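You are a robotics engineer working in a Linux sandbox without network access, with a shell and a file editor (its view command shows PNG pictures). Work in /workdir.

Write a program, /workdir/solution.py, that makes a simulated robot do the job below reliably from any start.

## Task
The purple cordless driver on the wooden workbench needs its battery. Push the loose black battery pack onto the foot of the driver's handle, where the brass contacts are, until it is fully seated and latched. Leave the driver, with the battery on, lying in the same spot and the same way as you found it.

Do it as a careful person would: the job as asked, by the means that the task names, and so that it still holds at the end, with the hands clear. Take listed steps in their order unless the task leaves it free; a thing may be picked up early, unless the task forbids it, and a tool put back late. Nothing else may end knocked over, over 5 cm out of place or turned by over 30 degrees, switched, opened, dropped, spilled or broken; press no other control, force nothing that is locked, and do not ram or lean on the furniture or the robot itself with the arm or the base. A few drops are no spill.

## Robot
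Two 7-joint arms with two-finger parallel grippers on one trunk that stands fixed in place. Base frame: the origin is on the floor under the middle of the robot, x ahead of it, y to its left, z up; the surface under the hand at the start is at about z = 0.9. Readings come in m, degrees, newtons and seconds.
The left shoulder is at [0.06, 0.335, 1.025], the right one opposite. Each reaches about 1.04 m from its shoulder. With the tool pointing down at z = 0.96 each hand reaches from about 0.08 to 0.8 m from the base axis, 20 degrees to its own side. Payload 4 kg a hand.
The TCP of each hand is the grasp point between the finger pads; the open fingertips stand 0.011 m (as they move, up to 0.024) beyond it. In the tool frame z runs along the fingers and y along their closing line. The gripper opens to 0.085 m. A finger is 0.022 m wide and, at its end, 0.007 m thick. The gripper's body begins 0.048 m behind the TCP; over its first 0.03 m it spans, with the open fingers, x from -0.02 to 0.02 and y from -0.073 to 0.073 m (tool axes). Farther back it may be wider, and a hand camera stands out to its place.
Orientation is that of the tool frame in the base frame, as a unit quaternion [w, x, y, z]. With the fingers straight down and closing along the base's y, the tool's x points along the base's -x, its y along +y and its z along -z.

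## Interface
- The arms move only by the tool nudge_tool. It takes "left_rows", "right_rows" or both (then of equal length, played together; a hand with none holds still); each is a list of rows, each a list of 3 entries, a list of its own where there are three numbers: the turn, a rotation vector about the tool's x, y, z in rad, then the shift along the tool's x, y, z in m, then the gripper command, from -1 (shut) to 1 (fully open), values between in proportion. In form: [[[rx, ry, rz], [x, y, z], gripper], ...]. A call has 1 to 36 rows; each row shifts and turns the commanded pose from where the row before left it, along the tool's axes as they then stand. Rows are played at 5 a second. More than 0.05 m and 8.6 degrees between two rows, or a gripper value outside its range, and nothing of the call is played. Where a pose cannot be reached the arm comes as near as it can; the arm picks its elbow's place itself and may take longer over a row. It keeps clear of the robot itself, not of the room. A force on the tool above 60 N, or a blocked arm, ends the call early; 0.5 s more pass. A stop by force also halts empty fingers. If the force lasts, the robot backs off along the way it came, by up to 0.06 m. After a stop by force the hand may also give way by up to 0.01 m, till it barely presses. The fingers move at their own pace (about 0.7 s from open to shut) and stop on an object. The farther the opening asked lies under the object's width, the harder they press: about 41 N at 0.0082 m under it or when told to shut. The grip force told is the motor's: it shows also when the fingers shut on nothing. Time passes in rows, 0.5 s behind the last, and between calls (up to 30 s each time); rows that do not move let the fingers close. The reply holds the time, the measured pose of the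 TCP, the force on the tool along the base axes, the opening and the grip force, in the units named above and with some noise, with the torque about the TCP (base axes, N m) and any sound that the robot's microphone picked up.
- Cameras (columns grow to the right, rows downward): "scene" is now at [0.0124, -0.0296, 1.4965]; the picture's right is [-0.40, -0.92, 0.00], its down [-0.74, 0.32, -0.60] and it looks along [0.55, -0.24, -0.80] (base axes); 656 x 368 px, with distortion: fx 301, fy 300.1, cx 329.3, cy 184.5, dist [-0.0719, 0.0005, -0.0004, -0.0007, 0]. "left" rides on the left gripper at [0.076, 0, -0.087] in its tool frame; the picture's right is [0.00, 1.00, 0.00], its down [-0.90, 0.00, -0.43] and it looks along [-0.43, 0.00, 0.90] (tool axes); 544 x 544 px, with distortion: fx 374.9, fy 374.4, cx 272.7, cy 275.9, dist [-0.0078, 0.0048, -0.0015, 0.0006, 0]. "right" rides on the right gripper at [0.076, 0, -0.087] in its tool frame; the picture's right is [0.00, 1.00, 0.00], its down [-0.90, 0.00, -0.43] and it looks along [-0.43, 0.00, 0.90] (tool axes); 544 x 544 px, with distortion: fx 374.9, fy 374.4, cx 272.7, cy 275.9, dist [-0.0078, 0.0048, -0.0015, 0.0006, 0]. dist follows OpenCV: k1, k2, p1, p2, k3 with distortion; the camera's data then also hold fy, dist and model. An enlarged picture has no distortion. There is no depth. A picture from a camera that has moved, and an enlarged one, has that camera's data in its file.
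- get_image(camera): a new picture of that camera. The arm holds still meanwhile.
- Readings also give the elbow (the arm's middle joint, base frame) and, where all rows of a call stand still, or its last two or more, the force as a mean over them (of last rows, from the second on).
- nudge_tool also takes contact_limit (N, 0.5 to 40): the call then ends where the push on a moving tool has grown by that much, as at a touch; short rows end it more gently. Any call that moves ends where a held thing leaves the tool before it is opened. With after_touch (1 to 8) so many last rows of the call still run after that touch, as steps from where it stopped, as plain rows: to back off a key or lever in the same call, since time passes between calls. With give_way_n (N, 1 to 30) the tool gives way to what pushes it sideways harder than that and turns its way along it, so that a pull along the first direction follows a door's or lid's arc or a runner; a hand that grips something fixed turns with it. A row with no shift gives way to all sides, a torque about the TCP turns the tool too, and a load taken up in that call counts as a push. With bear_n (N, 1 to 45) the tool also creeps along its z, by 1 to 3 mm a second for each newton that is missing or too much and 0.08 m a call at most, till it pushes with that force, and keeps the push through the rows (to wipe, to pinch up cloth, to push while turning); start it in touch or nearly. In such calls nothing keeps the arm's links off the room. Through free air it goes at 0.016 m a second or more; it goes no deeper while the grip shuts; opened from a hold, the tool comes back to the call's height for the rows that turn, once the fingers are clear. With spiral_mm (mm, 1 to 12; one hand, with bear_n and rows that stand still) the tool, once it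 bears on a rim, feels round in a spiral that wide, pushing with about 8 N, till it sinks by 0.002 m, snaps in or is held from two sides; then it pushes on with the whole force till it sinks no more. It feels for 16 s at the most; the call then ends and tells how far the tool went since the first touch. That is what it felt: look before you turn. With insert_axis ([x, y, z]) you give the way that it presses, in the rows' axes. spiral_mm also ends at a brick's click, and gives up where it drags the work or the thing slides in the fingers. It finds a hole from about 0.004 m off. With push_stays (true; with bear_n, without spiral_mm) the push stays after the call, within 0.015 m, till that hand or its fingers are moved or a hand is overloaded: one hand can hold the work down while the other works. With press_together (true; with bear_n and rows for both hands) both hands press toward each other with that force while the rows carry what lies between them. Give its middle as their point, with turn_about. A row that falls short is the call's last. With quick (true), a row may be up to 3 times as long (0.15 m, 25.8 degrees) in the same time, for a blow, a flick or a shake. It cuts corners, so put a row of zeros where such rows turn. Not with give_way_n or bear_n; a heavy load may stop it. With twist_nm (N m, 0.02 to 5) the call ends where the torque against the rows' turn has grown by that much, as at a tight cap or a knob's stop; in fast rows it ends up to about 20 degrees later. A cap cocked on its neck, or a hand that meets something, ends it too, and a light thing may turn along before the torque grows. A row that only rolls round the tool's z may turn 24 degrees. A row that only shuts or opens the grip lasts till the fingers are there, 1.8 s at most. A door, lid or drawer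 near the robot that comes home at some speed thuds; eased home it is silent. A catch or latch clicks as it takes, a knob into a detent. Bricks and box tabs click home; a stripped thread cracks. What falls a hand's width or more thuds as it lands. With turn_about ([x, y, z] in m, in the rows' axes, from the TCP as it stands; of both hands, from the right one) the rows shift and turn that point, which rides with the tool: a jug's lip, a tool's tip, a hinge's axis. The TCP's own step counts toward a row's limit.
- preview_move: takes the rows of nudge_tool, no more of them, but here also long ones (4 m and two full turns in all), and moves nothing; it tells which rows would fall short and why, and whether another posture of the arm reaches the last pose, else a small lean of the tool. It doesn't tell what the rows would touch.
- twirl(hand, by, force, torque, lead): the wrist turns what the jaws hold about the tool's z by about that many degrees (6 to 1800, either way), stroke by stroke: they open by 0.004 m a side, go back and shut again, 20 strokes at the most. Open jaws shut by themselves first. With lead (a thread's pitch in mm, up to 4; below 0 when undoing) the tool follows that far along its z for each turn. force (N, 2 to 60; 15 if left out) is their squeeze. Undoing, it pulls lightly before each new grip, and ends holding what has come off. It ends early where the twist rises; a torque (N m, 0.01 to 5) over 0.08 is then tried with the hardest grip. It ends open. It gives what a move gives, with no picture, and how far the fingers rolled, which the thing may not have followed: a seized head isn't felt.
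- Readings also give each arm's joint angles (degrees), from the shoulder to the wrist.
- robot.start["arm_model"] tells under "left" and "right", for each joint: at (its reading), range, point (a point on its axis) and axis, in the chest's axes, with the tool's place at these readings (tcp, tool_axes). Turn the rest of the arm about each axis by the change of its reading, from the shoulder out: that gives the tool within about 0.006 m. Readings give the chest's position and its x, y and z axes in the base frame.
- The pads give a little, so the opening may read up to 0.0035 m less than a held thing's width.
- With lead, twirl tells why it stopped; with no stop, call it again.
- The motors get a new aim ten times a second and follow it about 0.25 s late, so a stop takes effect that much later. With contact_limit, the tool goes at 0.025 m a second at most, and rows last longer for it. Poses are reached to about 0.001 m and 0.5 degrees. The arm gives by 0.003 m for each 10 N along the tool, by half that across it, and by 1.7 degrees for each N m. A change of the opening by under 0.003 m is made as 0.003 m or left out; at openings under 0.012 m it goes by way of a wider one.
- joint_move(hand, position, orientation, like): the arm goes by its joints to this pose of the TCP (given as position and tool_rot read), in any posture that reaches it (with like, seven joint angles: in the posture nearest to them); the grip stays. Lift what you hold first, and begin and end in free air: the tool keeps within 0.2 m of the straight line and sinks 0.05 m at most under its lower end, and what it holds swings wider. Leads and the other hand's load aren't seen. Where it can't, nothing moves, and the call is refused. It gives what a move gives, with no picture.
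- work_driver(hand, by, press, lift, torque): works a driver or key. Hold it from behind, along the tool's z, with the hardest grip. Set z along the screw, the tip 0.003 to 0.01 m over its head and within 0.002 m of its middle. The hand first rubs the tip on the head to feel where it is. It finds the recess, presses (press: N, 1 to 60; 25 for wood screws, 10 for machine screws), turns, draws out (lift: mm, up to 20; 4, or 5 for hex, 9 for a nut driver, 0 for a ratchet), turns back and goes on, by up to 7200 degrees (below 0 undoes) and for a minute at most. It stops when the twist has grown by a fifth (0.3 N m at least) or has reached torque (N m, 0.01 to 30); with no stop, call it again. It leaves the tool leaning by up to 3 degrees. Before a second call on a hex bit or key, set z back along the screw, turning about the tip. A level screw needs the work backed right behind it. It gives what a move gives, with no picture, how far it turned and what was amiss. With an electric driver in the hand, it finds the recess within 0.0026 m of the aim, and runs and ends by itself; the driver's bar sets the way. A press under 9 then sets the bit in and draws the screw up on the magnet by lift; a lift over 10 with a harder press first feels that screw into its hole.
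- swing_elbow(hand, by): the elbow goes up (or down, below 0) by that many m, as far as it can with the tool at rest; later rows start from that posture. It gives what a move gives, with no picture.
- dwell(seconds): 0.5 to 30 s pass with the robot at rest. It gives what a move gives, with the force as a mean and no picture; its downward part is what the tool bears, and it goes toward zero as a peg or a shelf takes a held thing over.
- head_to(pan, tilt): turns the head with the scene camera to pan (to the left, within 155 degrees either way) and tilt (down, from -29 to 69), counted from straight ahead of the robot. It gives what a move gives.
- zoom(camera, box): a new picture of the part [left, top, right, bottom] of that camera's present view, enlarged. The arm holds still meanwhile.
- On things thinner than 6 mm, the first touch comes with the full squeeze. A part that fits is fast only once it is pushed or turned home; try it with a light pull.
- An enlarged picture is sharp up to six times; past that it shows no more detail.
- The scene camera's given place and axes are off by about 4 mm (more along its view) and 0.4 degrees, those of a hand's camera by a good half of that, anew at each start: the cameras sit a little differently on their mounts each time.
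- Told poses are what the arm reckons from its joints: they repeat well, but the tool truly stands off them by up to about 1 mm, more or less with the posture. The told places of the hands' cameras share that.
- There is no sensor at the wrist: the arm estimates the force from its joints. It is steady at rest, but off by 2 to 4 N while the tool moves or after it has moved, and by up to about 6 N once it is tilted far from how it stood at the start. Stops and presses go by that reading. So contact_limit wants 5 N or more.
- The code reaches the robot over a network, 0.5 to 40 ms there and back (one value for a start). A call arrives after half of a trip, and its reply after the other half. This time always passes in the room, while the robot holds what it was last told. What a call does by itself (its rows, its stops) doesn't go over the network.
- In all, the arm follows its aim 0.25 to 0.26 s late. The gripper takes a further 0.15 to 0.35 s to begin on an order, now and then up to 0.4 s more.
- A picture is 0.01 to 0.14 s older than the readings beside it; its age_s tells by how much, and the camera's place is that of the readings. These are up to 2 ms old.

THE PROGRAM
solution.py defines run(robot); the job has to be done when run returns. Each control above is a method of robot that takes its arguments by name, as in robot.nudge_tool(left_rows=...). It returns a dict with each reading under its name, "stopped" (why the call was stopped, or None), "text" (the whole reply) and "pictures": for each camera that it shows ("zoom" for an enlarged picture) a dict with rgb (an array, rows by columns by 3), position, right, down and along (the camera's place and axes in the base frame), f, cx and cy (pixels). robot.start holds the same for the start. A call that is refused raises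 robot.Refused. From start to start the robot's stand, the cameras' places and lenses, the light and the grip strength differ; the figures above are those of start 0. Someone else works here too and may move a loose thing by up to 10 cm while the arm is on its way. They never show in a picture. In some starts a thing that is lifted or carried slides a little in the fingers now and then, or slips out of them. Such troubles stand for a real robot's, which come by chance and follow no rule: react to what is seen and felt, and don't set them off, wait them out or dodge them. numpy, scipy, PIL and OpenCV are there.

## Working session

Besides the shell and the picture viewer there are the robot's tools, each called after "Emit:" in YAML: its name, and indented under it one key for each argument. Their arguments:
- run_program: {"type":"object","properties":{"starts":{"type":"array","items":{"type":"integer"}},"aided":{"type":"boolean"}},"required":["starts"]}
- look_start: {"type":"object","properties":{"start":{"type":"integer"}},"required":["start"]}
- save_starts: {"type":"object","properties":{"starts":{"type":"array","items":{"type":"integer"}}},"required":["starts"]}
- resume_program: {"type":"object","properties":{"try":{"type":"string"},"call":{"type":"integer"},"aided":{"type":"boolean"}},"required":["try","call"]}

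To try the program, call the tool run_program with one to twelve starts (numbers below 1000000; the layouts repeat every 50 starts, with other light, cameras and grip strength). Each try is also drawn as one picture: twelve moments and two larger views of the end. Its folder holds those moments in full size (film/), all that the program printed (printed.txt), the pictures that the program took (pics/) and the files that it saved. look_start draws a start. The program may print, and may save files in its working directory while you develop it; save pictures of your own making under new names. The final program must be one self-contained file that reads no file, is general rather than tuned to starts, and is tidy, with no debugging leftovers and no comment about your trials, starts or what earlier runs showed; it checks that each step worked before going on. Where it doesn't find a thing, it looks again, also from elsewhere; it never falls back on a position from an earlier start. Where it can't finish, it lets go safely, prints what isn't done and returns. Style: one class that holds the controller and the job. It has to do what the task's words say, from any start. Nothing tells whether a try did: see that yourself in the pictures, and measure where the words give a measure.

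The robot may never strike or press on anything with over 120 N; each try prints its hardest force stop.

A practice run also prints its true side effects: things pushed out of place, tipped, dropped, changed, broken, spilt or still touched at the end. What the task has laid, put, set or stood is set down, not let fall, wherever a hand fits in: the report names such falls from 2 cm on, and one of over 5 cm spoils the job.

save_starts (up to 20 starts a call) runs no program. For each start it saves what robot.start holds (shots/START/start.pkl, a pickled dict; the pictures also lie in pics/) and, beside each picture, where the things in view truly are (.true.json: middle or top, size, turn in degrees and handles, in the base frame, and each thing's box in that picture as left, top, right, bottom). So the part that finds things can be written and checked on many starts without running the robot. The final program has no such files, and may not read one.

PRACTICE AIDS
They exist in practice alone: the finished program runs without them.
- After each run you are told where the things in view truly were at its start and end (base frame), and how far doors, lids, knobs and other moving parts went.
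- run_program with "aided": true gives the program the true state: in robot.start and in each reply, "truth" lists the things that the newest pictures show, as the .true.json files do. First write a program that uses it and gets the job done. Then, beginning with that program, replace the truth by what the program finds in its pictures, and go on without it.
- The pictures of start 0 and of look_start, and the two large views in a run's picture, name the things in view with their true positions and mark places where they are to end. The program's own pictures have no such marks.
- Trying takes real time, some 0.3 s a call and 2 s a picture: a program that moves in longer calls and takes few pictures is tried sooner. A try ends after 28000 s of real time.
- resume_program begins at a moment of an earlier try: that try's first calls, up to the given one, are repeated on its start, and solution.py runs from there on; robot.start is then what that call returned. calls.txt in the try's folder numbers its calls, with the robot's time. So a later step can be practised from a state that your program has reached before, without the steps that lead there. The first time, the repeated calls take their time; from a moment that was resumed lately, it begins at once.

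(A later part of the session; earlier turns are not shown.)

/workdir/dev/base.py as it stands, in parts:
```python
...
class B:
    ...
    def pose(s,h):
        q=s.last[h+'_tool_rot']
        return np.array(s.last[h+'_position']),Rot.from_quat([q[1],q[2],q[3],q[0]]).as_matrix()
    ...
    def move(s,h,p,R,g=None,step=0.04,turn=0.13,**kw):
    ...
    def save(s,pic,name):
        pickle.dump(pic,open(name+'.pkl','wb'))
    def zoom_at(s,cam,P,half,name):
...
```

```bash
cd /workdir; ls -R runs/004_start0; head -c 5000 runs/004_start0/printed.txt; cat runs/004_start0/calls.txt | cut -c1-200
```

```text
runs/004_start0:
calls.txt
film
film.png
l_foot.pkl
l_foot_full.pkl
l_top.pkl
l_top_full.pkl
pics
printed.txt
s_bat.pkl
s_bat_full.pkl
s_foot.pkl
s_foot_full.pkl
solution.py

runs/004_start0/film:
00_0s.png
01_0s.png
02_0s.png
03_0s.png
04_0s.png
05_0s.png
06_0s.png
07_6s.png
08_6s.png
09_6s.png
10_10s.png
11_10s.png

runs/004_start0/pics:
000_left.json
000_left.png
000_right.json
000_right.png
000_scene.json
000_scene.png
001_scene.json
001_scene.png
002_zoom.json
002_zoom.png
003_scene.json
003_scene.png
004_zoom.json
004_zoom.png
007_left.json
007_left.png
008_zoom.json
008_zoom.png
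011_left.json
011_left.png
012_zoom.json
012_zoom.png
015_left.json
015_left.png
[{'name': 'cordless driver', 'centre': [0.592, -0.079, 0.928], 'size': [0.225, 0.056, 0.171], 'yaw': -135.0, 'tilt': 90, 'foot_top_z': [0.9, 0.956], 'handles': [[0.622, -0.014, 0.928]]}, {'name': 'weathered deck board', 'centre': [0.339, -0.368, 0.911], 'size': [0.26, 0.12, 0.022], 'yaw': -137.0, 'tilt': 0, 'foot_top_z': [0.9, 0.922]}, {'name': 'paint brush', 'centre': [0.46, -0.403, 0.908], 'size': [0.22, 0.051, 0.017], 'yaw': 49.0, 'tilt': 0, 'foot_top_z': [0.9, 0.917], 'handles': [[0.417, -0.452, 0.908]]}, {'name': 'driver trigger', 'centre': [0.626, -0.059, 0.928], 'handles': [[0.62, -0.065, 0.928]], 'moves': 'slides', 'axis': [0.71, 0.71, 0.0], 'now': -0.0, 'shut_open': [0.0, 0.007]}]
s_foot 5.61 times; it has an f, cx and cy of its own
{'position': array([ 0.0124, -0.0296,  1.4965]), 'right': array([-0.3972, -0.9177,  0.    ]), 'down': array([-0.7368,  0.3189, -0.5962]), 'along': array([ 0.5471, -0.2368, -0.8029]), 'f': 1687.7, 'cx': 865.5, 'cy': 303.8, 'age_s': 0.024, 'rgb': (373, 656, 3)}
s_bat 5.34 times; it has an f, cx and cy of its own
{'position': array([ 0.0124, -0.0296,  1.4965]), 'right': array([-0.3972, -0.9177,  0.    ]), 'down': array([-0.7368,  0.3189, -0.5962]), 'along': array([ 0.5471, -0.2368, -0.8029]), 'f': 1606.5, 'cx': 1157.7, 'cy': 571.7, 'age_s': 0.054, 'rgb': (373, 656, 3)}
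right move [ 0.3 -0.3  1.2] err [-0.8  0.1  0.3] [0.11 0.   0.  ] None F [0.5, -0.4, -0.1] gap 0.0853 q [19.4, -9.4, 9.7, 86.5, 1.5, 102.7, 170.5] pics []
left move [ 0.5566 -0.0436  1.068 ] err [-0.2  0.8 -0.2] [ 0.21 -0.09  0.08] None F [-4.0, 2.7, 0.6] gap 0.0853 q [26.6, 54.8, -57.3, 26.2, 46.7, 108.9, 175.3] pics []
time_s: 4.2
left_position: [0.5564, -0.0428, 1.0678]
left_tool_rot: [0.0, 0.382, 0.924, 0.002]
left_ft_force: [-4.0, 2.7, 0.6]
left_wrist_torque: [-0.56, -0.59, -0.21]
left_finger_gap: 0.0853
left_grip_force: 0.1
left_joint angles: [26.6, 54.8, -57.3, 26.2, 46.7, 108.9, 175.3]
left_elbow: [0.3678, 0.1849, 1.272]
right_position: [0.2992, -0.2996, 1.2003]
right_tool_rot: [0.0, 0.0, 1.0, 0.0]
right_ft_force: [1.2, -1.6, -0.3]
right_wrist_torque: [0.19, 0.05, 0.19]
right_finger_gap: 0.0853
right_grip_force: 0.1
right_joint angles: [19.5, -9.4, 9.6, 86.5, 1.6, 102.8, 170.3]
right_elbow: [-0.0021, -0.358, 1.44]
left joints allow a turn about the tool's z of: [0.0, -360.0]
chest position: [0.0, -0.0, 1.0248]
chest axes: [[1.0, 0.0, 0.0001], [0.0, 1.0, 0.0], [-0.0001, 0.0, 1.0]]
head pan, tilt: [-23.4, 53.4]
l_top 1.80 times; it has an f, cx and cy of its own
{'position': array([0.5026, 0.01  , 1.1542]), 'right': array([0.7072, 0.7071, 0.0013]), 'down': array([ 0.6389, -0.6398,  0.4273]), 'along': array([ 0.3029, -0.3013, -0.9041]), 'f': 676.6, 'cx': 273.4, 'cy': 227.5, 'age_s': 0.051, 'rgb': (544, 544, 3)}
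left move [0.4966 0.0447 1.0417] err [ 0.  -0.4  0.6] [-0.49 -0.24 -0.13] None F [-3.7, 2.5, 3.6] gap 0.0853 q [-31.9, 38.2, -91.4, 110.3, 64.8, 41.7, 139.2] pics []
l_foot 3.02 times; it has an f, cx and cy of its own
{'position': array([0.4165, 0.1247, 1.0614]), 'right': array([ 0.7093,  0.7049, -0.0059]), 'down': array([ 0.3062, -0.3006,  0.9032]), 'along': array([ 0.6349, -0.6424, -0.4291]), 'f': 1131.0, 'cx': 265.0, 'cy': 470.9, 'age_s': 0.052, 'rgb': (544, 544, 3)}
left move [ 0.5566 -0.0436  1.088 ] err [-0.4  0.3 -2.8] [-0.11  0.04  0.08] None F [-0.7, 1.1, 0.8] gap 0.0853 q [28.1, 59.1, -84.1, 19.7, 73.2, 117.0, 174.7] pics []
left move [0.7918 0.1272 1.061 ] err [-234.3 -169.3   24.6] [-0.15 -0.06  0.08] None F [-1.2, 1.8, 1.2] gap 0.0853 q [28.0, 59.0, -84.0, 19.6, 73.2, 117.0, 175.0] pics []
Traceback (most recent call last):
  File "solution.py", line 69, in run
    b.zoom_at('left',Bt,90,'l_bat')
    ~~~~~~~~~^^^^^^^^^^^^^^^^^^^^^^
  File "solution.py", line 46, in zoom_at
    o=s.r.zoom(camera=cam,box=[int(max(0,u-a)),int(max(0,v-half)),int(min(W,u+a)),int(min(H,v+half))])
Refused: 549 is not a number from 0 to 544
1 0.1 s get_image
2 0.1 s zoom
3 0.1 s get_image
4 0.1 s zoom
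5 1.6 s nudge_tool
6 4.2 s nudge_tool
7 4.2 s get_image
8 4.2 s zoom
9 6.2 s nudge_tool
10 6.2 s get_image
11 6.2 s zoom
12 8.8 s nudge_tool
13 9.5 s nudge_tool
14 9.5 s get_image
```

View /workdir/runs/004_start0/pics/002_zoom.png

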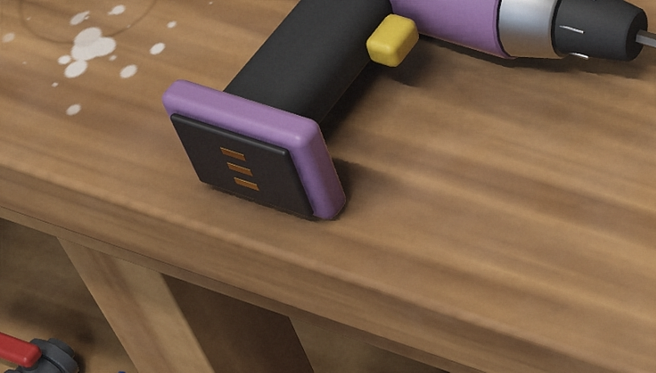

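View /workdir/runs/004_start0/pics/004_zoom.png

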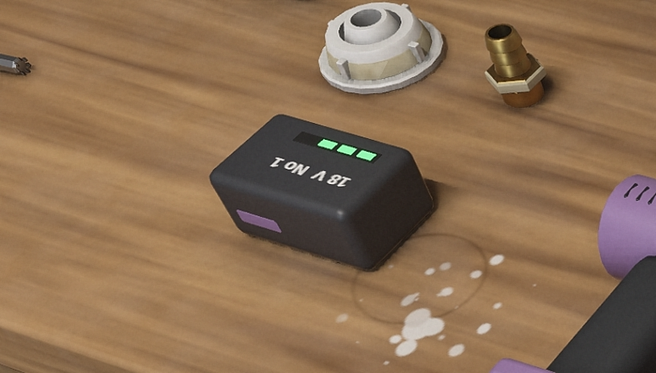

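View /workdir/runs/004_start0/pics/008_zoom.png

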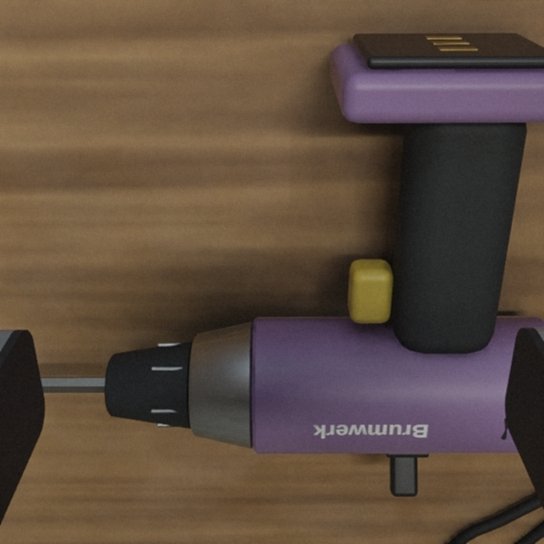

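View /workdir/runs/004_start0/pics/012_zoom.png

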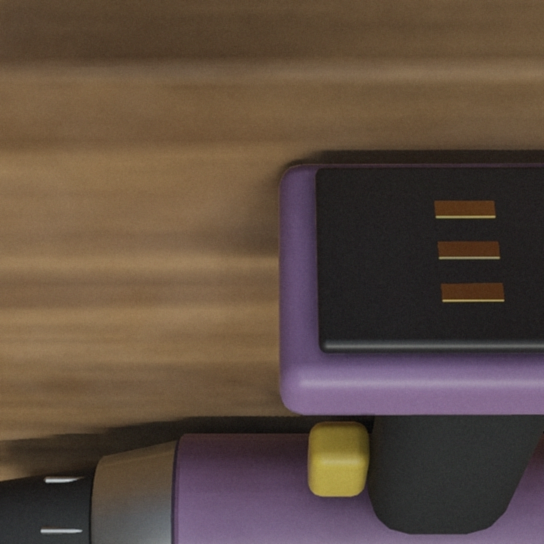

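View /workdir/runs/004_start0/film.png

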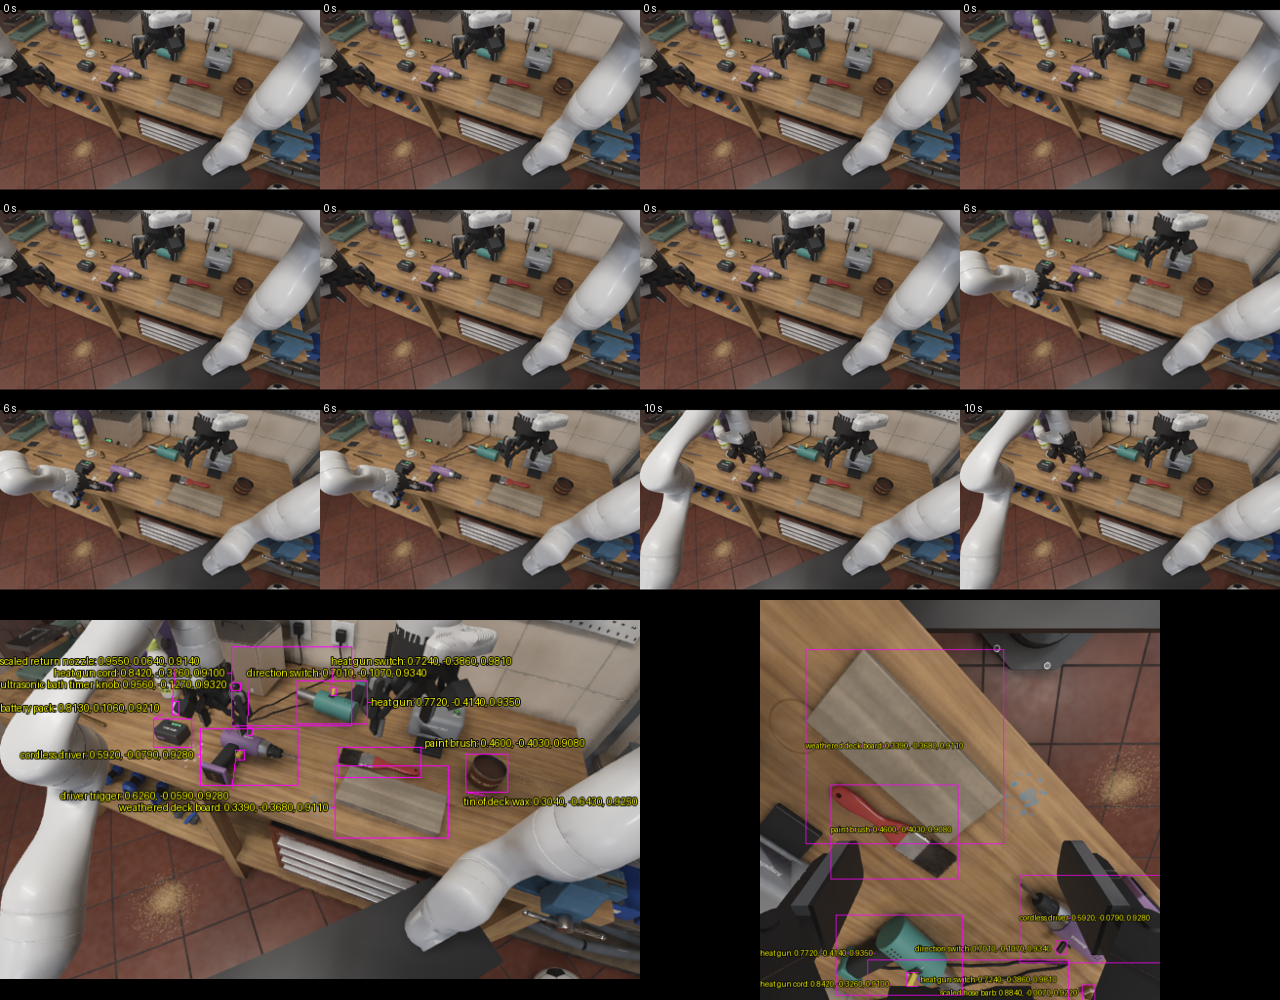

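```bash
cd /workdir; cat > dev/kin.py <<'EOF'
import numpy as np, pickle
from scipy.spatial.transform import Rotation as Rot
from scipy.optimize import least_squares
def unit(v):
    v=np.asarray(v,float); return v/np.linalg.norm(v)
def frame(z,x):
    z=unit(z); x=np.asarray(x,float); x=unit(x-z*(x@z)); return np.column_stack([x,np.cross(z,x),z])
def rot(a,t):
    K=np.array([[0,-a[2],a[1]],[a[2],0,-a[0]],[-a[1],a[0],0]]); return np.eye(3)+np.sin(t)*K+(1-np.cos(t))*K@K
class Arm:
    def __init__(s,start,h):
        m=start['arm_model'][h]; c=np.array(start['chest position'])
        s.at=np.radians(m['at']); s.lim=np.radians(m['range']); s.pt=np.array(m['point'])+c; s.ax=np.array([unit(a) for a in m['axis']])
        s.tcp=np.array(m['tcp'])+c; s.R=np.array(m['tool_axes']).T
    def fk(s,q):
        R=np.eye(3); t=np.zeros(3); P=[];A=[]
        for i in range(7):
            P.append(R@s.pt[i]+t); A.append(R@s.ax[i])
            Ri=rot(s.ax[i],q[i]-s.at[i]); t=t+R@(s.pt[i]-Ri@s.pt[i]); R=R@Ri
        return R@s.tcp+t,R@s.R,np.array(P),np.array(A)
    def ik(s,p,R,q0,it=80):
        q=np.array(q0,float)
        for k in range(it):
            pc,Rc,P,A=s.fk(q)
            e=np.r_[p-pc,0.3*Rot.from_matrix(R@Rc.T).as_rotvec()]
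            if np.linalg.norm(e)<1e-4: return q
            J=np.vstack([np.cross(A,pc-P).T,0.3*A.T])
            dq=J.T@np.linalg.solve(J@J.T+1e-4*np.eye(6),e)
            q=np.clip(q+dq*min(1,0.4/np.abs(dq).max()),s.lim[:,0],s.lim[:,1])
        return None
    def sols(s,p,R,n=30,seed=0):
        rng=np.random.default_rng(seed); out=[]
        for i in range(n):
            q0=s.at+rng.normal(size=7)*np.radians([30,20,40,20,50,30,0]); q0[6]=rng.uniform(-3,3)
            q=s.ik(p,R,np.clip(q0,s.lim[:,0],s.lim[:,1]))
            if q is not None: out.append(q)
        return out
if __name__=='__main__':
    np.set_printoptions(precision=3,suppress=True,linewidth=150)
    st=pickle.load(open('shots/0/start.pkl','rb'))
    X=unit([-1,-1,0]); Z=unit([1,-1,0]); dn=np.array([0,0,-1.])
    for h in ('left','right'):
        a=Arm(st,h)
        print(h,np.linalg.norm(np.diff(np.vstack([a.pt,a.tcp]),axis=0),axis=1))
        print(a.fk(np.zeros(7)))
        for B in ([0.813,0.106,0.925],[0.884,0.106,0.925],[0.813,0.035,0.925],[0.884,0.035,0.925]):
            for t in (0,15,30,45,60,70):
                z=dn*np.cos(np.radians(t))-X*np.sin(np.radians(t))
                R=frame(z,-X+[0,0,1])
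                w=np.array(B)-0.3095*z
                print(h,B,t,np.linalg.norm(w-a.pt[1]).round(3),end=' ')
                s=a.sols(np.array(B),R,6)
                print(np.degrees(s[0]).round(0) if s else None)
EOF
python3 dev/kin.py
```

```text
left [0.129 0.211 0.21  0.209 0.106 0.167 0.142]
(array([0.06 , 0.329, 2.069]), array([[-1.,  0., -0.],
       [-0., -1., -0.],
       [-0., -0.,  1.]]), array([[0.06 , 0.33 , 0.896],
       [0.06 , 0.335, 1.025],
       [0.06 , 0.342, 1.235],
       [0.06 , 0.335, 1.446],
       [0.06 , 0.329, 1.654],
       [0.06 , 0.329, 1.76 ],
       [0.06 , 0.329, 1.927]]), array([[ 0.,  0., -1.],
       [-0.,  1.,  0.],
       [ 0.,  0.,  1.],
       [-0.,  1.,  0.],
       [ 0.,  0.,  1.],
       [ 0.,  1.,  0.],
       [-0., -0.,  1.]]))
left [0.813, 0.106, 0.925] 0 0.815 None
left [0.813, 0.106, 0.925] 15 0.779 None
left [0.813, 0.106, 0.925] 30 0.747 None
left [0.813, 0.106, 0.925] 45 0.721 [ 39.  71.  39.  26.   7.  74. -76.]
left [0.813, 0.106, 0.925] 60 0.705 [ 48.  74.  50.  37.  13.  65. -86.]
left [0.813, 0.106, 0.925] 70 0.7 [ 55.  84.  74.  40.  -3.  62. -85.]
left [0.884, 0.106, 0.925] 0 0.881 None
left [0.884, 0.106, 0.925] 15 0.843 None
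left [0.884, 0.106, 0.925] 30 0.809 None
left [0.884, 0.106, 0.925] 45 0.781 None
left [0.884, 0.106, 0.925] 60 0.763 None
left [0.884, 0.106, 0.925] 70 0.756 None
left [0.813, 0.035, 0.925] 0 0.838 None
left [0.813, 0.035, 0.925] 15 0.808 None
left [0.813, 0.035, 0.925] 30 0.782 None
left [0.813, 0.035, 0.925] 45 0.761 None
left [0.813, 0.035, 0.925] 60 0.749 None
left [0.813, 0.035, 0.925] 70 0.746 None
left [0.884, 0.035, 0.925] 0 0.902 None
left [0.884, 0.035, 0.925] 15 0.87 None
left [0.884, 0.035, 0.925] 30 0.841 None
left [0.884, 0.035, 0.925] 45 0.818 None
left [0.884, 0.035, 0.925] 60 0.804 None
left [0.884, 0.035, 0.925] 70 0.799 None
right [0.129 0.211 0.21  0.209 0.106 0.168 0.142]
(array([ 0.06 , -0.329,  2.069]), array([[-1.,  0., -0.],
       [-0., -1., -0.],
       [-0., -0.,  1.]]), array([[ 0.06 , -0.33 ,  0.896],
       [ 0.06 , -0.335,  1.025],
       [ 0.06 , -0.342,  1.235],
       [ 0.06 , -0.335,  1.446],
       [ 0.06 , -0.329,  1.654],
       [ 0.06 , -0.329,  1.76 ],
       [ 0.06 , -0.329,  1.927]]), array([[ 0.,  0.,  1.],
       [ 0.,  1.,  0.],
       [ 0., -0., -1.],
       [-0.,  1., -0.],
       [ 0., -0., -1.],
       [-0.,  1., -0.],
       [ 0.,  0., -1.]]))
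right [0.813, 0.106, 0.925] 0 0.895 None
right [0.813, 0.106, 0.925] 15 0.818 None
right [0.813, 0.106, 0.925] 30 0.741 None
right [0.813, 0.106, 0.925] 45 0.671 [ 35.  61.  28.  49. -61.  40.  52.]
right [0.813, 0.106, 0.925] 60 0.617 [  28.   57.   10.   67. -100.   24.  105.]
right [0.813, 0.106, 0.925] 70 0.593 [  28.   59.   11.   73. -133.   34.  136.]
right [0.884, 0.106, 0.925] 0 0.955 None
right [0.884, 0.106, 0.925] 15 0.879 None
right [0.884, 0.106, 0.925] 30 0.803 None
right [0.884, 0.106, 0.925] 45 0.735 None
right [0.884, 0.106, 0.925] 60 0.682 [ 28.  67.  20.  45. -83.  31.  78.]
right [0.884, 0.106, 0.925] 70 0.659 [  24.   67.   10.   53. -113.   29.  115.]
right [0.813, 0.035, 0.925] 0 0.862 None
right [0.813, 0.035, 0.925] 15 0.787 None
right [0.813, 0.035, 0.925] 30 0.712 [ 29.  65.  34.  30. -47.  64.  36.]
right [0.813, 0.035, 0.925] 45 0.644 [ 30.  56.  26.  59. -66.  40.  65.]
right [0.813, 0.035, 0.925] 60 0.592 [  24.   54.   12.   74. -105.   31.  113.]
right [0.813, 0.035, 0.925] 70 0.569 [  23.   57.   13.   80. -129.   41.  136.]
right [0.884, 0.035, 0.925] 0 0.925 None
right [0.884, 0.035, 0.925] 15 0.85 None
right [0.884, 0.035, 0.925] 30 0.777 None
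right [0.884, 0.035, 0.925] 45 0.71 [ 25.  69.  33.  30. -63.  51.  49.]
right [0.884, 0.035, 0.925] 60 0.659 [ 23.  64.  19.  53. -91.  35.  90.]
right [0.884, 0.035, 0.925] 70 0.637 [  20.   64.   13.   61. -116.   37.  120.]
```

```bash
cd /workdir; python3 - <<'EOF'
s=open('dev/base.py').read()
s=s.replace("""        o=s.r.zoom(camera=cam,box=[int(max(0,u-a)),int(max(0,v-half)),int(min(W,u+a)),int(min(H,v+half))])
        print(name,o['text'][-400:])
        z=o['pictures']['zoom']; print({k:(v if k!='rgb' else v.shape) for k,v in z.items()})
        s.save(pic,name+'_full'); s.save(z,name)""","""        u=np.clip(u,a,W-a); v=np.clip(v,half,H-half)
        o=s.r.zoom(camera=cam,box=[int(max(0,u-a)),int(max(0,v-half)),int(min(W,u+a)),int(min(H,v+half))])
        z=o['pictures']['zoom']
        s.save(pic,name+'_full'); s.save(z,name); cv2.imwrite(name+'.png',z['rgb'][...,::-1])""")
open('dev/base.py','w').write(s)
EOF
cat dev/base.py > solution.py; cat >> solution.py <<'EOF'
def run(robot):
    b=B(robot)
    Bt=np.array([0.813,0.035,0.921])
    X=unit([-1,-1,0]); Z=unit([1,-1,0]); dn=np.array([0,0,-1.]); up=-dn
    b.move('left',[0.40,0.35,1.15],frame(dn,[-1,0,0]))
    b.move('right',[0.5,-0.2,1.15],frame(dn,-X))
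    t=np.radians(45); z=dn*np.cos(t)-X*np.sin(t); R=frame(z,up)
    b.move('right',Bt-0.10*z+[0,0,0.03],R)
    b.zoom_at('right',Bt,120,'r_bat')
    b.move('right',Bt-0.06*z+[0,0,0.005],R)
    b.move('right',Bt+[0,0,0.005],R,step=0.01)
    b.zoom_at('right',Bt,200,'r_bat1')
    o=b.move('right',Bt+[0,0,0.005],R,g=-1); print(o['text'])
    b.zoom_at('right',Bt,200,'r_bat2')
    b.move('right',Bt+[0,0,0.12],R,step=0.02)
    P=np.array([0.55,0.0,1.2])
    R=frame([0.5,0.85,0],up)
    b.move('right',P,R)
    b.last=robot.head_to(pan=0,tilt=30)
    b.zoom_at('scene',P,45,'s0')
    for k in range(1,4):
        Rk=R@Rot.from_rotvec([0,0,-k*np.radians(60)]).as_matrix()
        b.move('right',P,Rk)
        b.zoom_at('scene',P,45,'s%d'%k)
    b.move('right',P,R@Rot.from_rotvec([0,0,-np.radians(90)]).as_matrix())
    b.move('right',P,R)
    Rk=R@Rot.from_rotvec([0,0,np.radians(60)]).as_matrix()
    b.move('right',P,Rk)
    b.zoom_at('scene',P,45,'s4')
EOF
```

```text
(no output)
```

Emit:
run_program:
  starts: [3]
  aided: true

```text
start 3: the program ran to its end; ended at 33 s after 31 calls; force stops 0; side effects: battery is still touched; picture: runs/005_start3/film.png
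truly, at the start (base frame, m): cordless driver middle [0.592, -0.15, 0.928], turned -135.0 degrees; driver trigger middle [0.626, -0.13, 0.928], slid to -0.0 (shut 0.0, open 0.007); weathered deck board middle [0.339, -0.438, 0.911], turned -137.0 degrees; battery pack middle [0.813, 0.035, 0.921], turned 45.0 degrees; paint brush middle [0.46, -0.474, 0.908], turned 49.0 degrees; direction switch middle [0.701, -0.178, 0.934], turned to 0.0 degrees (shut 0.0, open 56.0)
truly, at the end (base frame, m): cordless driver middle [0.592, -0.15, 0.928], turned -135.0 degrees; battery pack middle [0.55, 0.011, 1.198], turned 19.0 degrees; driver trigger middle [0.626, -0.13, 0.928], slid to -0.0 (shut 0.0, open 0.007); direction switch middle [0.701, -0.178, 0.934], turned to 0.0 degrees (shut 0.0, open 56.0); scaled hose barb middle [0.884, -0.078, 0.922], turned 45.0 degrees
truly, parts that move: driver trigger slides from 0 (shut) to 7 (open) mm: -0 at the start, -0 to -0 on the way, -0 at the end; direction switch turns from 0 (shut) to 56 (open) degrees: 0 at the start, 0 to 0 on the way, 0 at the end; ultrasonic bath timer knob turns from 0 (shut) to 270 (open) degrees: 0 at the start, 0 to 0 on the way, 0 at the end
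.8] gap 0.0851 q [20.2, 46.9, 5.3, 66.7, -45.3, 32.5, 58.6] pics []
right move [0.813 0.035 0.926] err [-0.4  1.   1.2] [ 0.1  -0.15  0.06] None F [1.9, 1.1, 0.2] gap 0.0851 q [21.8, 54.7, 5.8, 58.3, -44.9, 32.1, 56.2] pics []
right move [0.813 0.035 0.926] err [ 0.6 -1.2  5.4] [ 0.09 -0.27 -0.09] None F [0.2, -1.6, 4.0] gap 0.0599 q [22.3, 54.5, 7.4, 58.1, -46.3, 32.9, 56.7] pics []
time_s: 13.5
left_position: [0.4006, 0.3501, 1.1499]
left_tool_rot: [0.0, 0.0, 1.0, 0.0]
left_ft_force: [1.3, 1.6, 0.6]
left_wrist_torque: [-0.42, 0.27, 0.15]
left_finger_gap: 0.0851
left_grip_force: 0.0
left_joint angles: [-53.8, 8.9, -59.3, 82.3, 7.7, 93.1, 175.2]
left_elbow: [0.0879, 0.3832, 1.4409]
right_position: [0.8136, 0.0338, 0.9314]
right_tool_rot: [-0.146, 0.853, 0.353, 0.356]
right_ft_force: [0.2, -1.6, 4.0]
right_wrist_torque: [0.58, -0.66, -0.02]
right_finger_gap: 0.0599
right_grip_force: 40.1
right_joint angles: [22.3, 54.5, 7.4, 58.1, -46.3, 32.9, 56.7]
right_elbow: [0.3789, -0.2052, 1.2689]
right joints allow a turn about the tool's z of: [240.0, -180.0]
chest position: [-0.0001, -0.0001, 1.0246]
chest axes: [[1.0, 0.0, 0.0001], [0.0, 1.0, 0.0], [-0.0001, 0.0, 1.0]]
head pan, tilt: [-26.5, 34.5]
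right move [0.813 0.035 1.041] err [-0.2  1.  -5.4] [0.14 0.49 0.33] None F [1.5, -0.2, -3.3] gap 0.0599 q [23.9, 50.4, 13.1, 47.0, -40.1, 47.3, 44.3] pics []
right move [0.55 0.   1.2 ] err [-0.2  1.  -1. ] [-0.18 -0.01 -0.21] None F [2.0, -0.5, -3.1] gap 0.0599 q [-17.3, 20.9, -36.1, 118.8, -123.4, 51.8, 153.3] pics []
right move [0.55 0.   1.2 ] err [ 0.7 -0.2  0.1] [-0.06  0.   -0.16] None F [0.5, -2.2, -2.8] gap 0.0599 q [66.5, 41.6, 87.1, 121.1, -131.3, 101.7, 175.1] pics []
right move [0.55 0.   1.2 ] err [0.1 1.7 0.8] [20.14 34.17 -0.23] None F [2.3, -1.2, -4.0] gap 0.0599 q [65.7, 60.0, 104.3, 121.2, -145.1, 117.3, 175.3] pics []
right move [0.55 0.   1.2 ] err [1.2 2.7 2.3] [50.11 84.8  -0.14] None F [1.9, -1.3, -2.2] gap 0.0599 q [65.7, 60.2, 104.6, 120.9, -145.4, 117.1, 175.8] pics []
right move [0.55 0.   1.2 ] err [1.1 2.8 2.2] [ 3.83  6.35 -0.78] None F [2.3, -1.0, -3.1] gap 0.0599 q [65.9, 61.4, 105.8, 121.2, -146.4, 117.4, 175.4] pics []
right move [0.55 0.   1.2 ] err [ 0.6  1.  -0.5] [-0.23  0.24  0.49] None F [2.1, -0.7, -3.2] gap 0.0599 q [64.8, 36.2, 80.4, 120.7, -128.1, 96.3, 119.9] pics []
right move [0.55 0.   1.2 ] err [0.4 0.  0.4] [-0.15 -0.23 -0.3 ] None F [2.8, -0.3, -2.4] gap 0.0599 q [59.8, 27.5, 67.0, 121.1, -125.4, 86.3, 68.0] pics []
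```

```bash
cd /workdir; cat > dev/mont.py <<'EOF'
import sys,cv2,numpy as np
out,cols,w=sys.argv[1],int(sys.argv[2]),int(sys.argv[3])
ims=[cv2.imread(f) for f in sys.argv[4:]]
ims=[cv2.resize(i,(w,int(i.shape[0]*w/i.shape[1])),interpolation=cv2.INTER_AREA) for i in ims]
rows=[]
for k in range(0,len(ims),cols):
    r=ims[k:k+cols]; h=max(i.shape[0] for i in r)
    r=[np.pad(i,((0,h-i.shape[0]),(0,0),(0,0))) for i in r]
    r+= [np.zeros((h,w,3),np.uint8)]*(cols-len(r))
    rows.append(np.hstack(r))
cv2.imwrite(out,np.vstack(rows))
EOF
R=runs/005_start3; python3 dev/mont.py pics/a.png 3 520 $R/r_bat.png $R/r_bat1.png $R/r_bat2.png $R/s0.png $R/s1.png $R/s2.png $R/s4.png
```

```text
(no output)
```

View /workdir/pics/a.png

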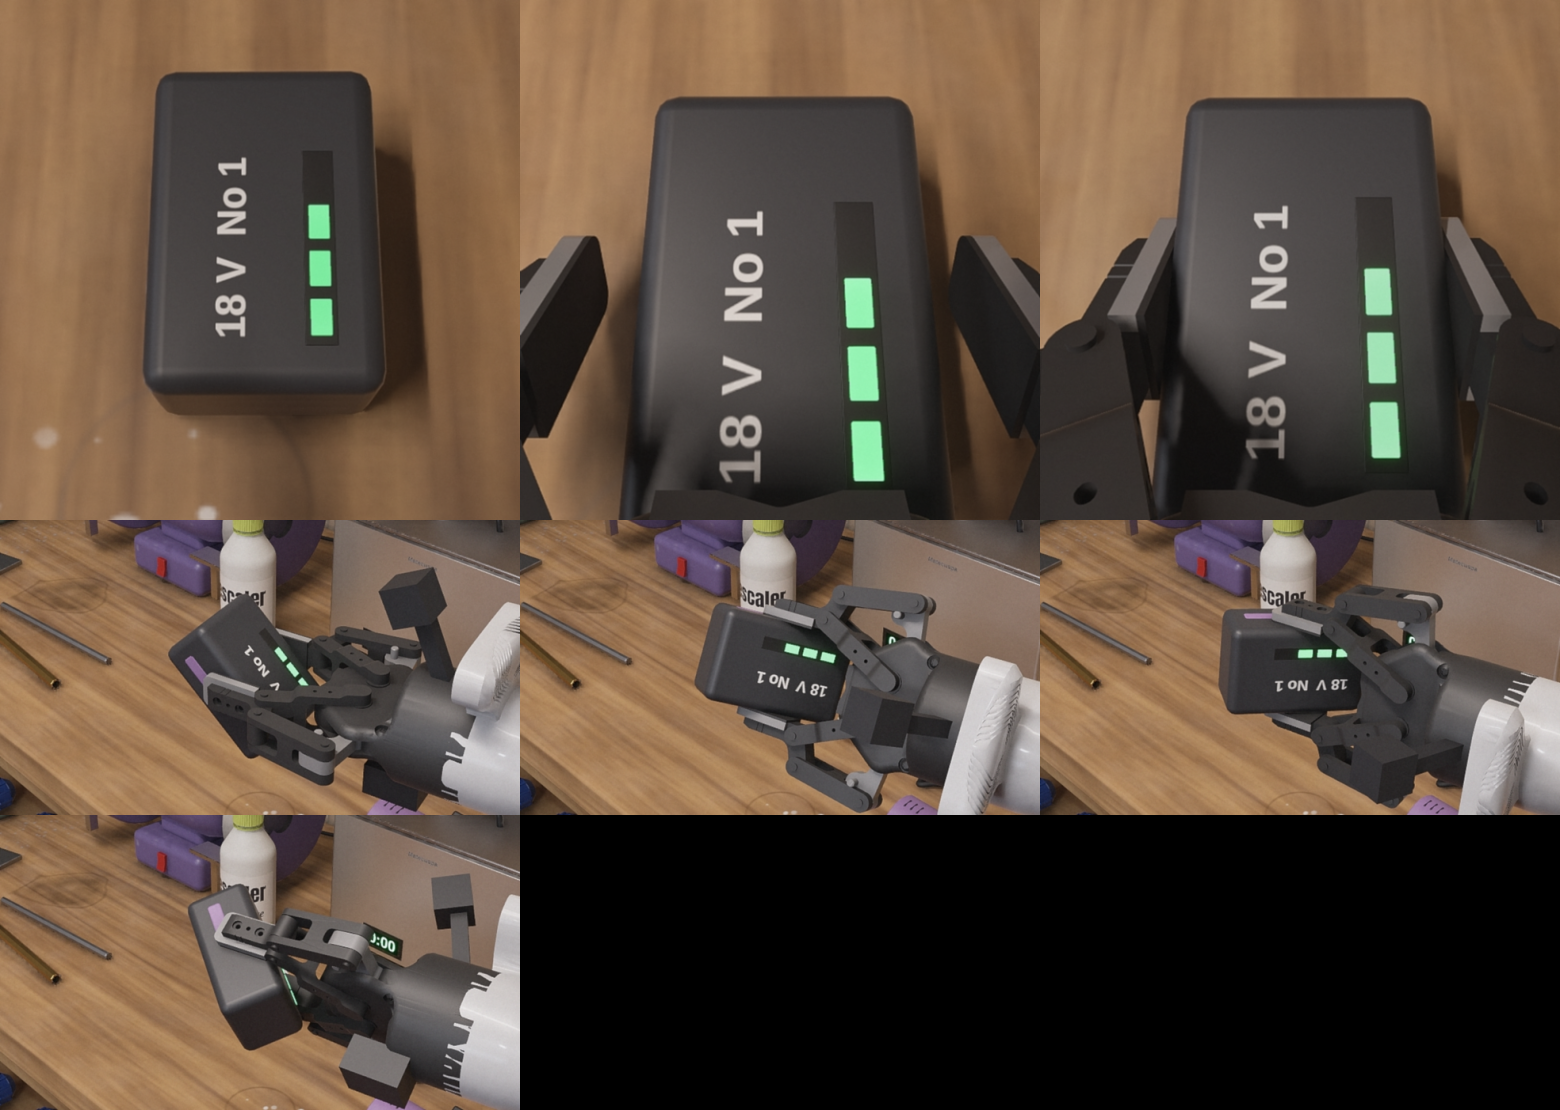

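```bash
cd /workdir; cat dev/base.py > solution.py; cat >> solution.py <<'EOF'
def run(robot):
    b=B(robot); b.grip['right']=-1
    p,R=b.pose('right')
    for k in range(1,4):
        Rk=R@Rot.from_rotvec([0,0,k*np.radians(50)]).as_matrix()
        b.move('right',p,Rk)
        b.zoom_at('scene',p,40,'s%d'%k)
EOF
tail -4 runs/005_start3/calls.txt
```

```text
28 30.6 s nudge_tool
29 32.9 s nudge_tool
30 32.9 s get_image
31 32.9 s zoom
```

Emit:
resume_program:
  try: "runs/005_start3"
  call: 29
  aided: true

```text
start 3: the program ran to its end; ended at 39 s after 9 calls; force stops 0; side effects: battery is still touched; picture: runs/006_start3/film.png
truly, at the start (base frame, m): cordless driver middle [0.592, -0.15, 0.928], turned -135.0 degrees; driver trigger middle [0.626, -0.13, 0.928], slid to -0.0 (shut 0.0, open 0.007); weathered deck board middle [0.339, -0.438, 0.911], turned -137.0 degrees; battery pack middle [0.813, 0.035, 0.921], turned 45.0 degrees; paint brush middle [0.46, -0.474, 0.908], turned 49.0 degrees; direction switch middle [0.701, -0.178, 0.934], turned to 0.0 degrees (shut 0.0, open 56.0)
truly, at the end (base frame, m): cordless driver middle [0.592, -0.15, 0.928], turned -135.0 degrees; battery pack middle [0.558, 0.007, 1.207], turned 86.0 degrees; driver trigger middle [0.626, -0.13, 0.928], slid to -0.0 (shut 0.0, open 0.007); scaled hose barb middle [0.884, -0.078, 0.922], turned 45.0 degrees
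truly, parts that move: driver trigger slides from 0 (shut) to 7 (open) mm: -0 at the start, -0 to -0 on the way, -0 at the end; direction switch turns from 0 (shut) to 56 (open) degrees: 0 at the start, 0 to 0 on the way, 0 at the end; ultrasonic bath timer knob turns from 0 (shut) to 270 (open) degrees: 0 at the start, 0 to 0 on the way, 0 at the end
right move [5.5060e-01 1.0000e-04 1.2001e+00] err [ 0.1 -0.2  0.4] [ 0.05 -0.17 -0.08] None F [1.2, -0.2, -3.3] gap 0.0599 q [53.8, 23.3, 56.8, 121.0, -124.3, 81.0, 22.2] pics []
right move [5.5060e-01 1.0000e-04 1.2001e+00] err [-0.8  0.  -0.6] [-0.05  0.24  0.01] None F [2.3, 0.1, -4.7] gap 0.0599 q [47.9, 20.7, 47.8, 120.9, -123.4, 77.0, -25.4] pics []
right move [5.5060e-01 1.0000e-04 1.2001e+00] err [0.3 0.1 0.8] [ 0.07  0.14 -0.03] None F [1.8, -0.3, -3.5] gap 0.0599 q [42.5, 19.2, 40.3, 120.6, -123.3, 74.2, -73.6] pics []
```

```bash
cd /workdir; R=runs/006_start3; python3 dev/mont.py pics/a.png 2 656 $R/s1.png $R/s2.png $R/s3.png
```

```text
(no output)
```

View /workdir/pics/a.png

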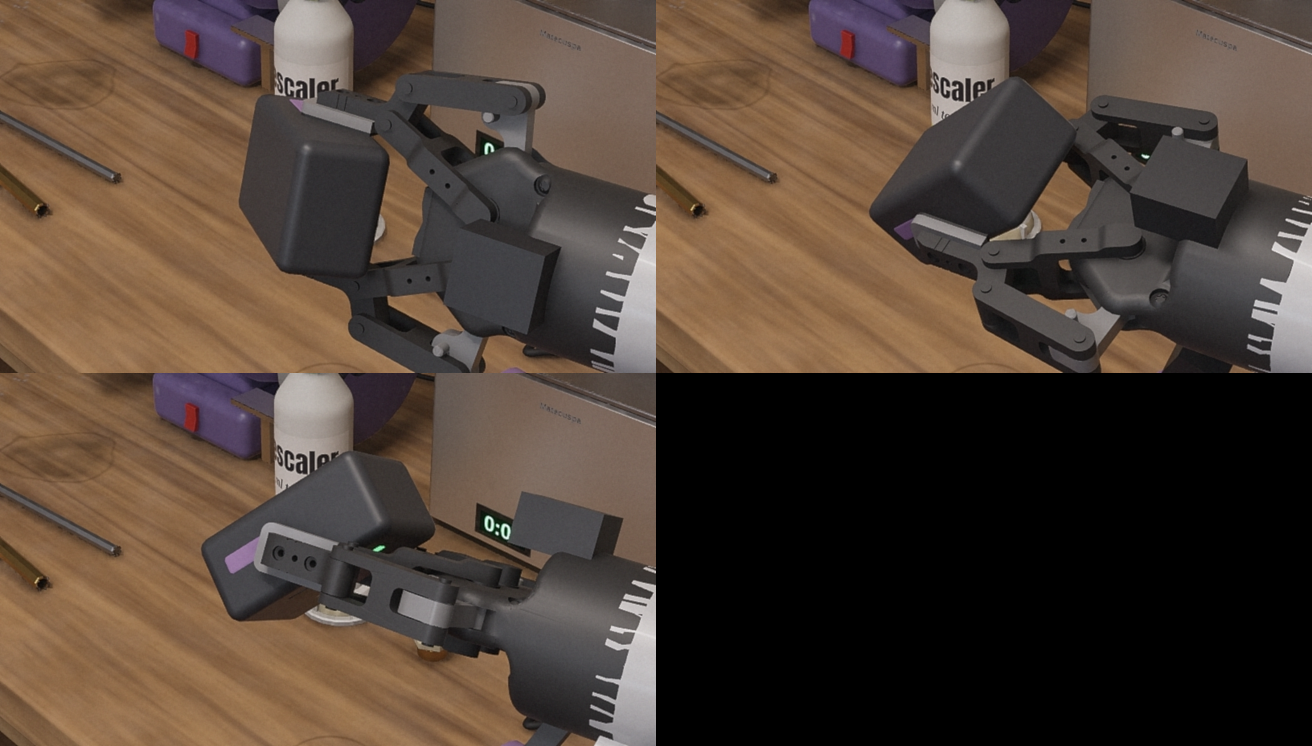

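```bash
cd /workdir; cat > dev/meas.py <<'EOF'
import pickle,numpy as np
np.set_printoptions(precision=4,suppress=True)
D=np.array([0.592,-0.0795,0.928]); X=np.array([-1,-1,0])/2**.5; Z=np.array([1,-1,0])/2**.5; Y=np.cross(Z,X)
M=np.column_stack([X,Y,Z]); print(Y)
def ray(p,u,v):
    return M.T@(p['position']-D), M.T@(p['along']+p['right']*(u-p['cx'])/p['f']+p['down']*(v-p['cy'])/p['f'])
def hit(p,u,v,ax,val):
    o,d=ray(p,u,v); return o+d*(val-o[ax])/d[ax]
L=lambda n:pickle.load(open('runs/004_start0/'+n+'.pkl','rb'))
f=L('l_foot'); t=L('l_top'); s=L('s_foot')
for n,uv in dict(c1a=(435,201),c1b=(496,218),c2a=(438,242),c2b=(500,259),c3a=(441,283),c3b=(505,302),pl1=(317,168),pl2=(321,348),ft=(279,180),ft2=(280,380)).items(): print(n,hit(f,*uv,2,-0.0855))
for n,uv in dict(c1=(232,153),c2=(239,169),c3=(246,184),p1=(171,114),p2=(287,150),p3=(313,218),p4=(201,181)).items(): print('s',n,hit(s,*uv,2,-0.0855))
for n,(uv,y) in dict(footl=((350,122),-.026),footl2=((350,75),-.028),plate=((368,62),-.022),h1=((403,125),-.0),h2=((526,125),-0.008),h3=((393,330),-0.0),h4=((495,330),-.008),tr1=((350,265),-.005),tr2=((392,322),-.005),b1=((252,317),-.005),b2=((252,452),-.005),chuck=((105,385),0),sw=((403,495),-.012)).items(): print(n,hit(t,*uv,1,y))
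for uv in ((0,209),(200,277),(500,371)): print('edge',hit(s,*uv,1,0.028))
EOF
python3 dev/meas.py;  python3 dev/mont.py pics/a.png 2 700 runs/004_start0/pics/007_left.png runs/004_start0/pics/011_left.png
```

```text
[ 0. -0. -1.]
c1a [-0.0532  0.014  -0.0855]
c1b [-0.0652  0.0098 -0.0855]
c2a [-0.0532  0.0039 -0.0855]
c2b [-0.0651 -0.0002 -0.0855]
c3a [-0.0532 -0.0059 -0.0855]
c3b [-0.0652 -0.0102 -0.0855]
pl1 [-0.0295  0.0224 -0.0855]
pl2 [-0.0296 -0.0207 -0.0855]
ft [-0.0217  0.0193 -0.0855]
ft2 [-0.0219 -0.0277 -0.0855]
s c1 [-0.0685 -0.0102 -0.0855]
s c2 [-0.0686  0.0006 -0.0855]
s c3 [-0.0685  0.0108 -0.0855]
s p1 [-0.0947 -0.0249 -0.0855]
s p2 [-0.035  -0.0259 -0.0855]
s p3 [-0.0362  0.0204 -0.0855]
s p4 [-0.0962  0.0205 -0.0855]
footl [-0.0237 -0.026  -0.0675]
footl2 [-0.0228 -0.028  -0.0822]
plate [-0.0286 -0.022  -0.0848]
h1 [-0.0451  0.     -0.0587]
h2 [-0.0845 -0.008  -0.0611]
h3 [-0.048   0.      0.0256]
h4 [-0.0855 -0.008   0.0202]
tr1 [-0.0288 -0.005  -0.0065]
tr2 [-0.0463 -0.005   0.0185]
b1 [ 0.0079 -0.005   0.0162]
b2 [ 0.0088 -0.005   0.0845]
chuck [0.0696 0.     0.0527]
sw [-0.0562 -0.012   0.1022]
edge [-0.1781  0.028  -0.1292]
edge [-0.0696  0.028  -0.1286]
edge [ 0.0794  0.028  -0.1241]
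```

View /workdir/pics/a.png

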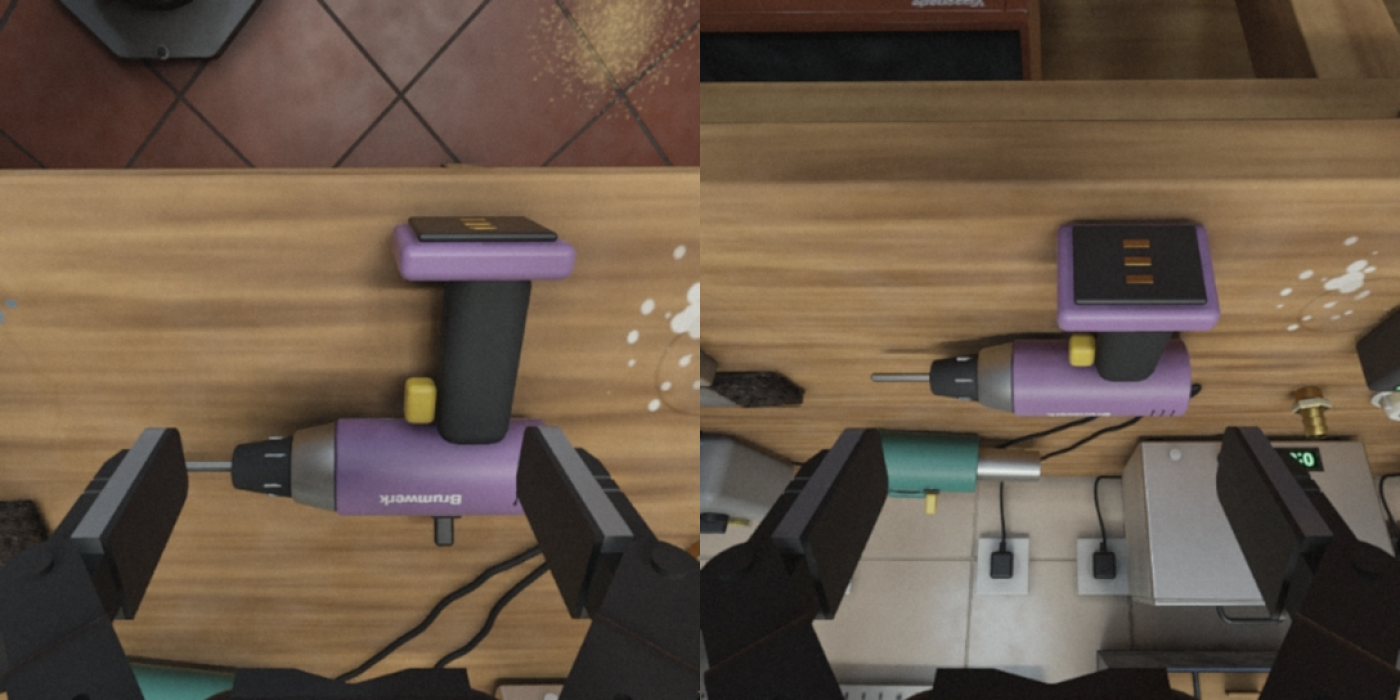

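```bash
cd /workdir; cat > dev/meas2.py <<'EOF'
import pickle,numpy as np,sys
sys.path.insert(0,'dev')
from kin import *
np.set_printoptions(precision=4,suppress=True)
P=np.array([0.5506,0,1.2]); R0=frame([0.5,0.85,0],[0,0,1])
def ray(run,n,deg,u,v):
    p=pickle.load(open(f'runs/{run}/{n}.pkl','rb')); M=R0@Rot.from_rotvec([0,0,np.radians(deg)]).as_matrix()
    return M.T@(p['position']-P), M.T@(p['along']+p['right']*(u-p['cx'])/p['f']+p['down']*(v-p['cy'])/p['f'])
def hit(o,d,ax,val): return o+d*(val-o[ax])/d[ax]
for uv in ((522,492-373),(604,512-373),(598,560-373),(512,535-373),(621,517-373)):
    o,d=ray('006_start3','s3',210,*uv); print(uv,hit(o,d,1,0.02),hit(o,d,1,-0.02),o)
for uv in ((458,222),(543,251),(528,331),(446,300)):
    o,d=ray('006_start3','s1',110,*uv); print(uv,hit(o,d,0,-0.06),o)
k=656/520
for uv in ((432,875-815),(470,872-815),(473,909-815),(436,912-815),(341,1048-815),(408,1070-815),(400,1099-815)):
    o,d=ray('005_start3','s4',60,uv[0]*k,uv[1]*k); print(uv,hit(o,d,1,0.015),hit(o,d,1,-0.015))
EOF
python3 dev/meas2.py
```

```text
(522, 119) [-0.0546  0.02   -0.0864] [-0.0539 -0.02   -0.0732] [-0.0647  0.5499 -0.2611]
(604, 139) [-0.0555  0.02   -0.1221] [-0.0548 -0.02   -0.1116] [-0.0647  0.5499 -0.2611]
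(598, 187) [-0.0361  0.02   -0.125 ] [-0.034  -0.02   -0.1147] [-0.0647  0.5499 -0.2611]
(512, 162) [-0.0362  0.02   -0.0871] [-0.0341 -0.02   -0.074 ] [-0.0647  0.5499 -0.2611]
(621, 144) [-0.0554  0.02   -0.1294] [-0.0547 -0.02   -0.1194] [-0.0647  0.5499 -0.2611]
(458, 222) [-0.06   -0.0208 -0.0863] [-0.5303 -0.1592 -0.2611]
(543, 251) [-0.06   -0.02   -0.1221] [-0.5303 -0.1592 -0.2611]
(528, 331) [-0.06    0.0123 -0.1231] [-0.5303 -0.1592 -0.2611]
(446, 300) [-0.06    0.0113 -0.0879] [-0.5303 -0.1592 -0.2611]
(432, 60) [ 0.1074  0.015  -0.0754] [ 0.0887 -0.015  -0.086 ]
(470, 57) [ 0.1168  0.015  -0.0987] [ 0.0976 -0.015  -0.108 ]
(473, 94) [ 0.0896  0.015  -0.1107] [ 0.0719 -0.015  -0.1193]
(436, 97) [ 0.0803  0.015  -0.0887] [ 0.0632 -0.015  -0.0986]
(341, 233) [-0.0309  0.015  -0.0692] [-0.0417 -0.015  -0.0802]
(408, 255) [-0.0301  0.015  -0.1135] [-0.0409 -0.015  -0.122 ]
(400, 284) [-0.0489  0.015  -0.116 ] [-0.0586 -0.015  -0.1243]
```

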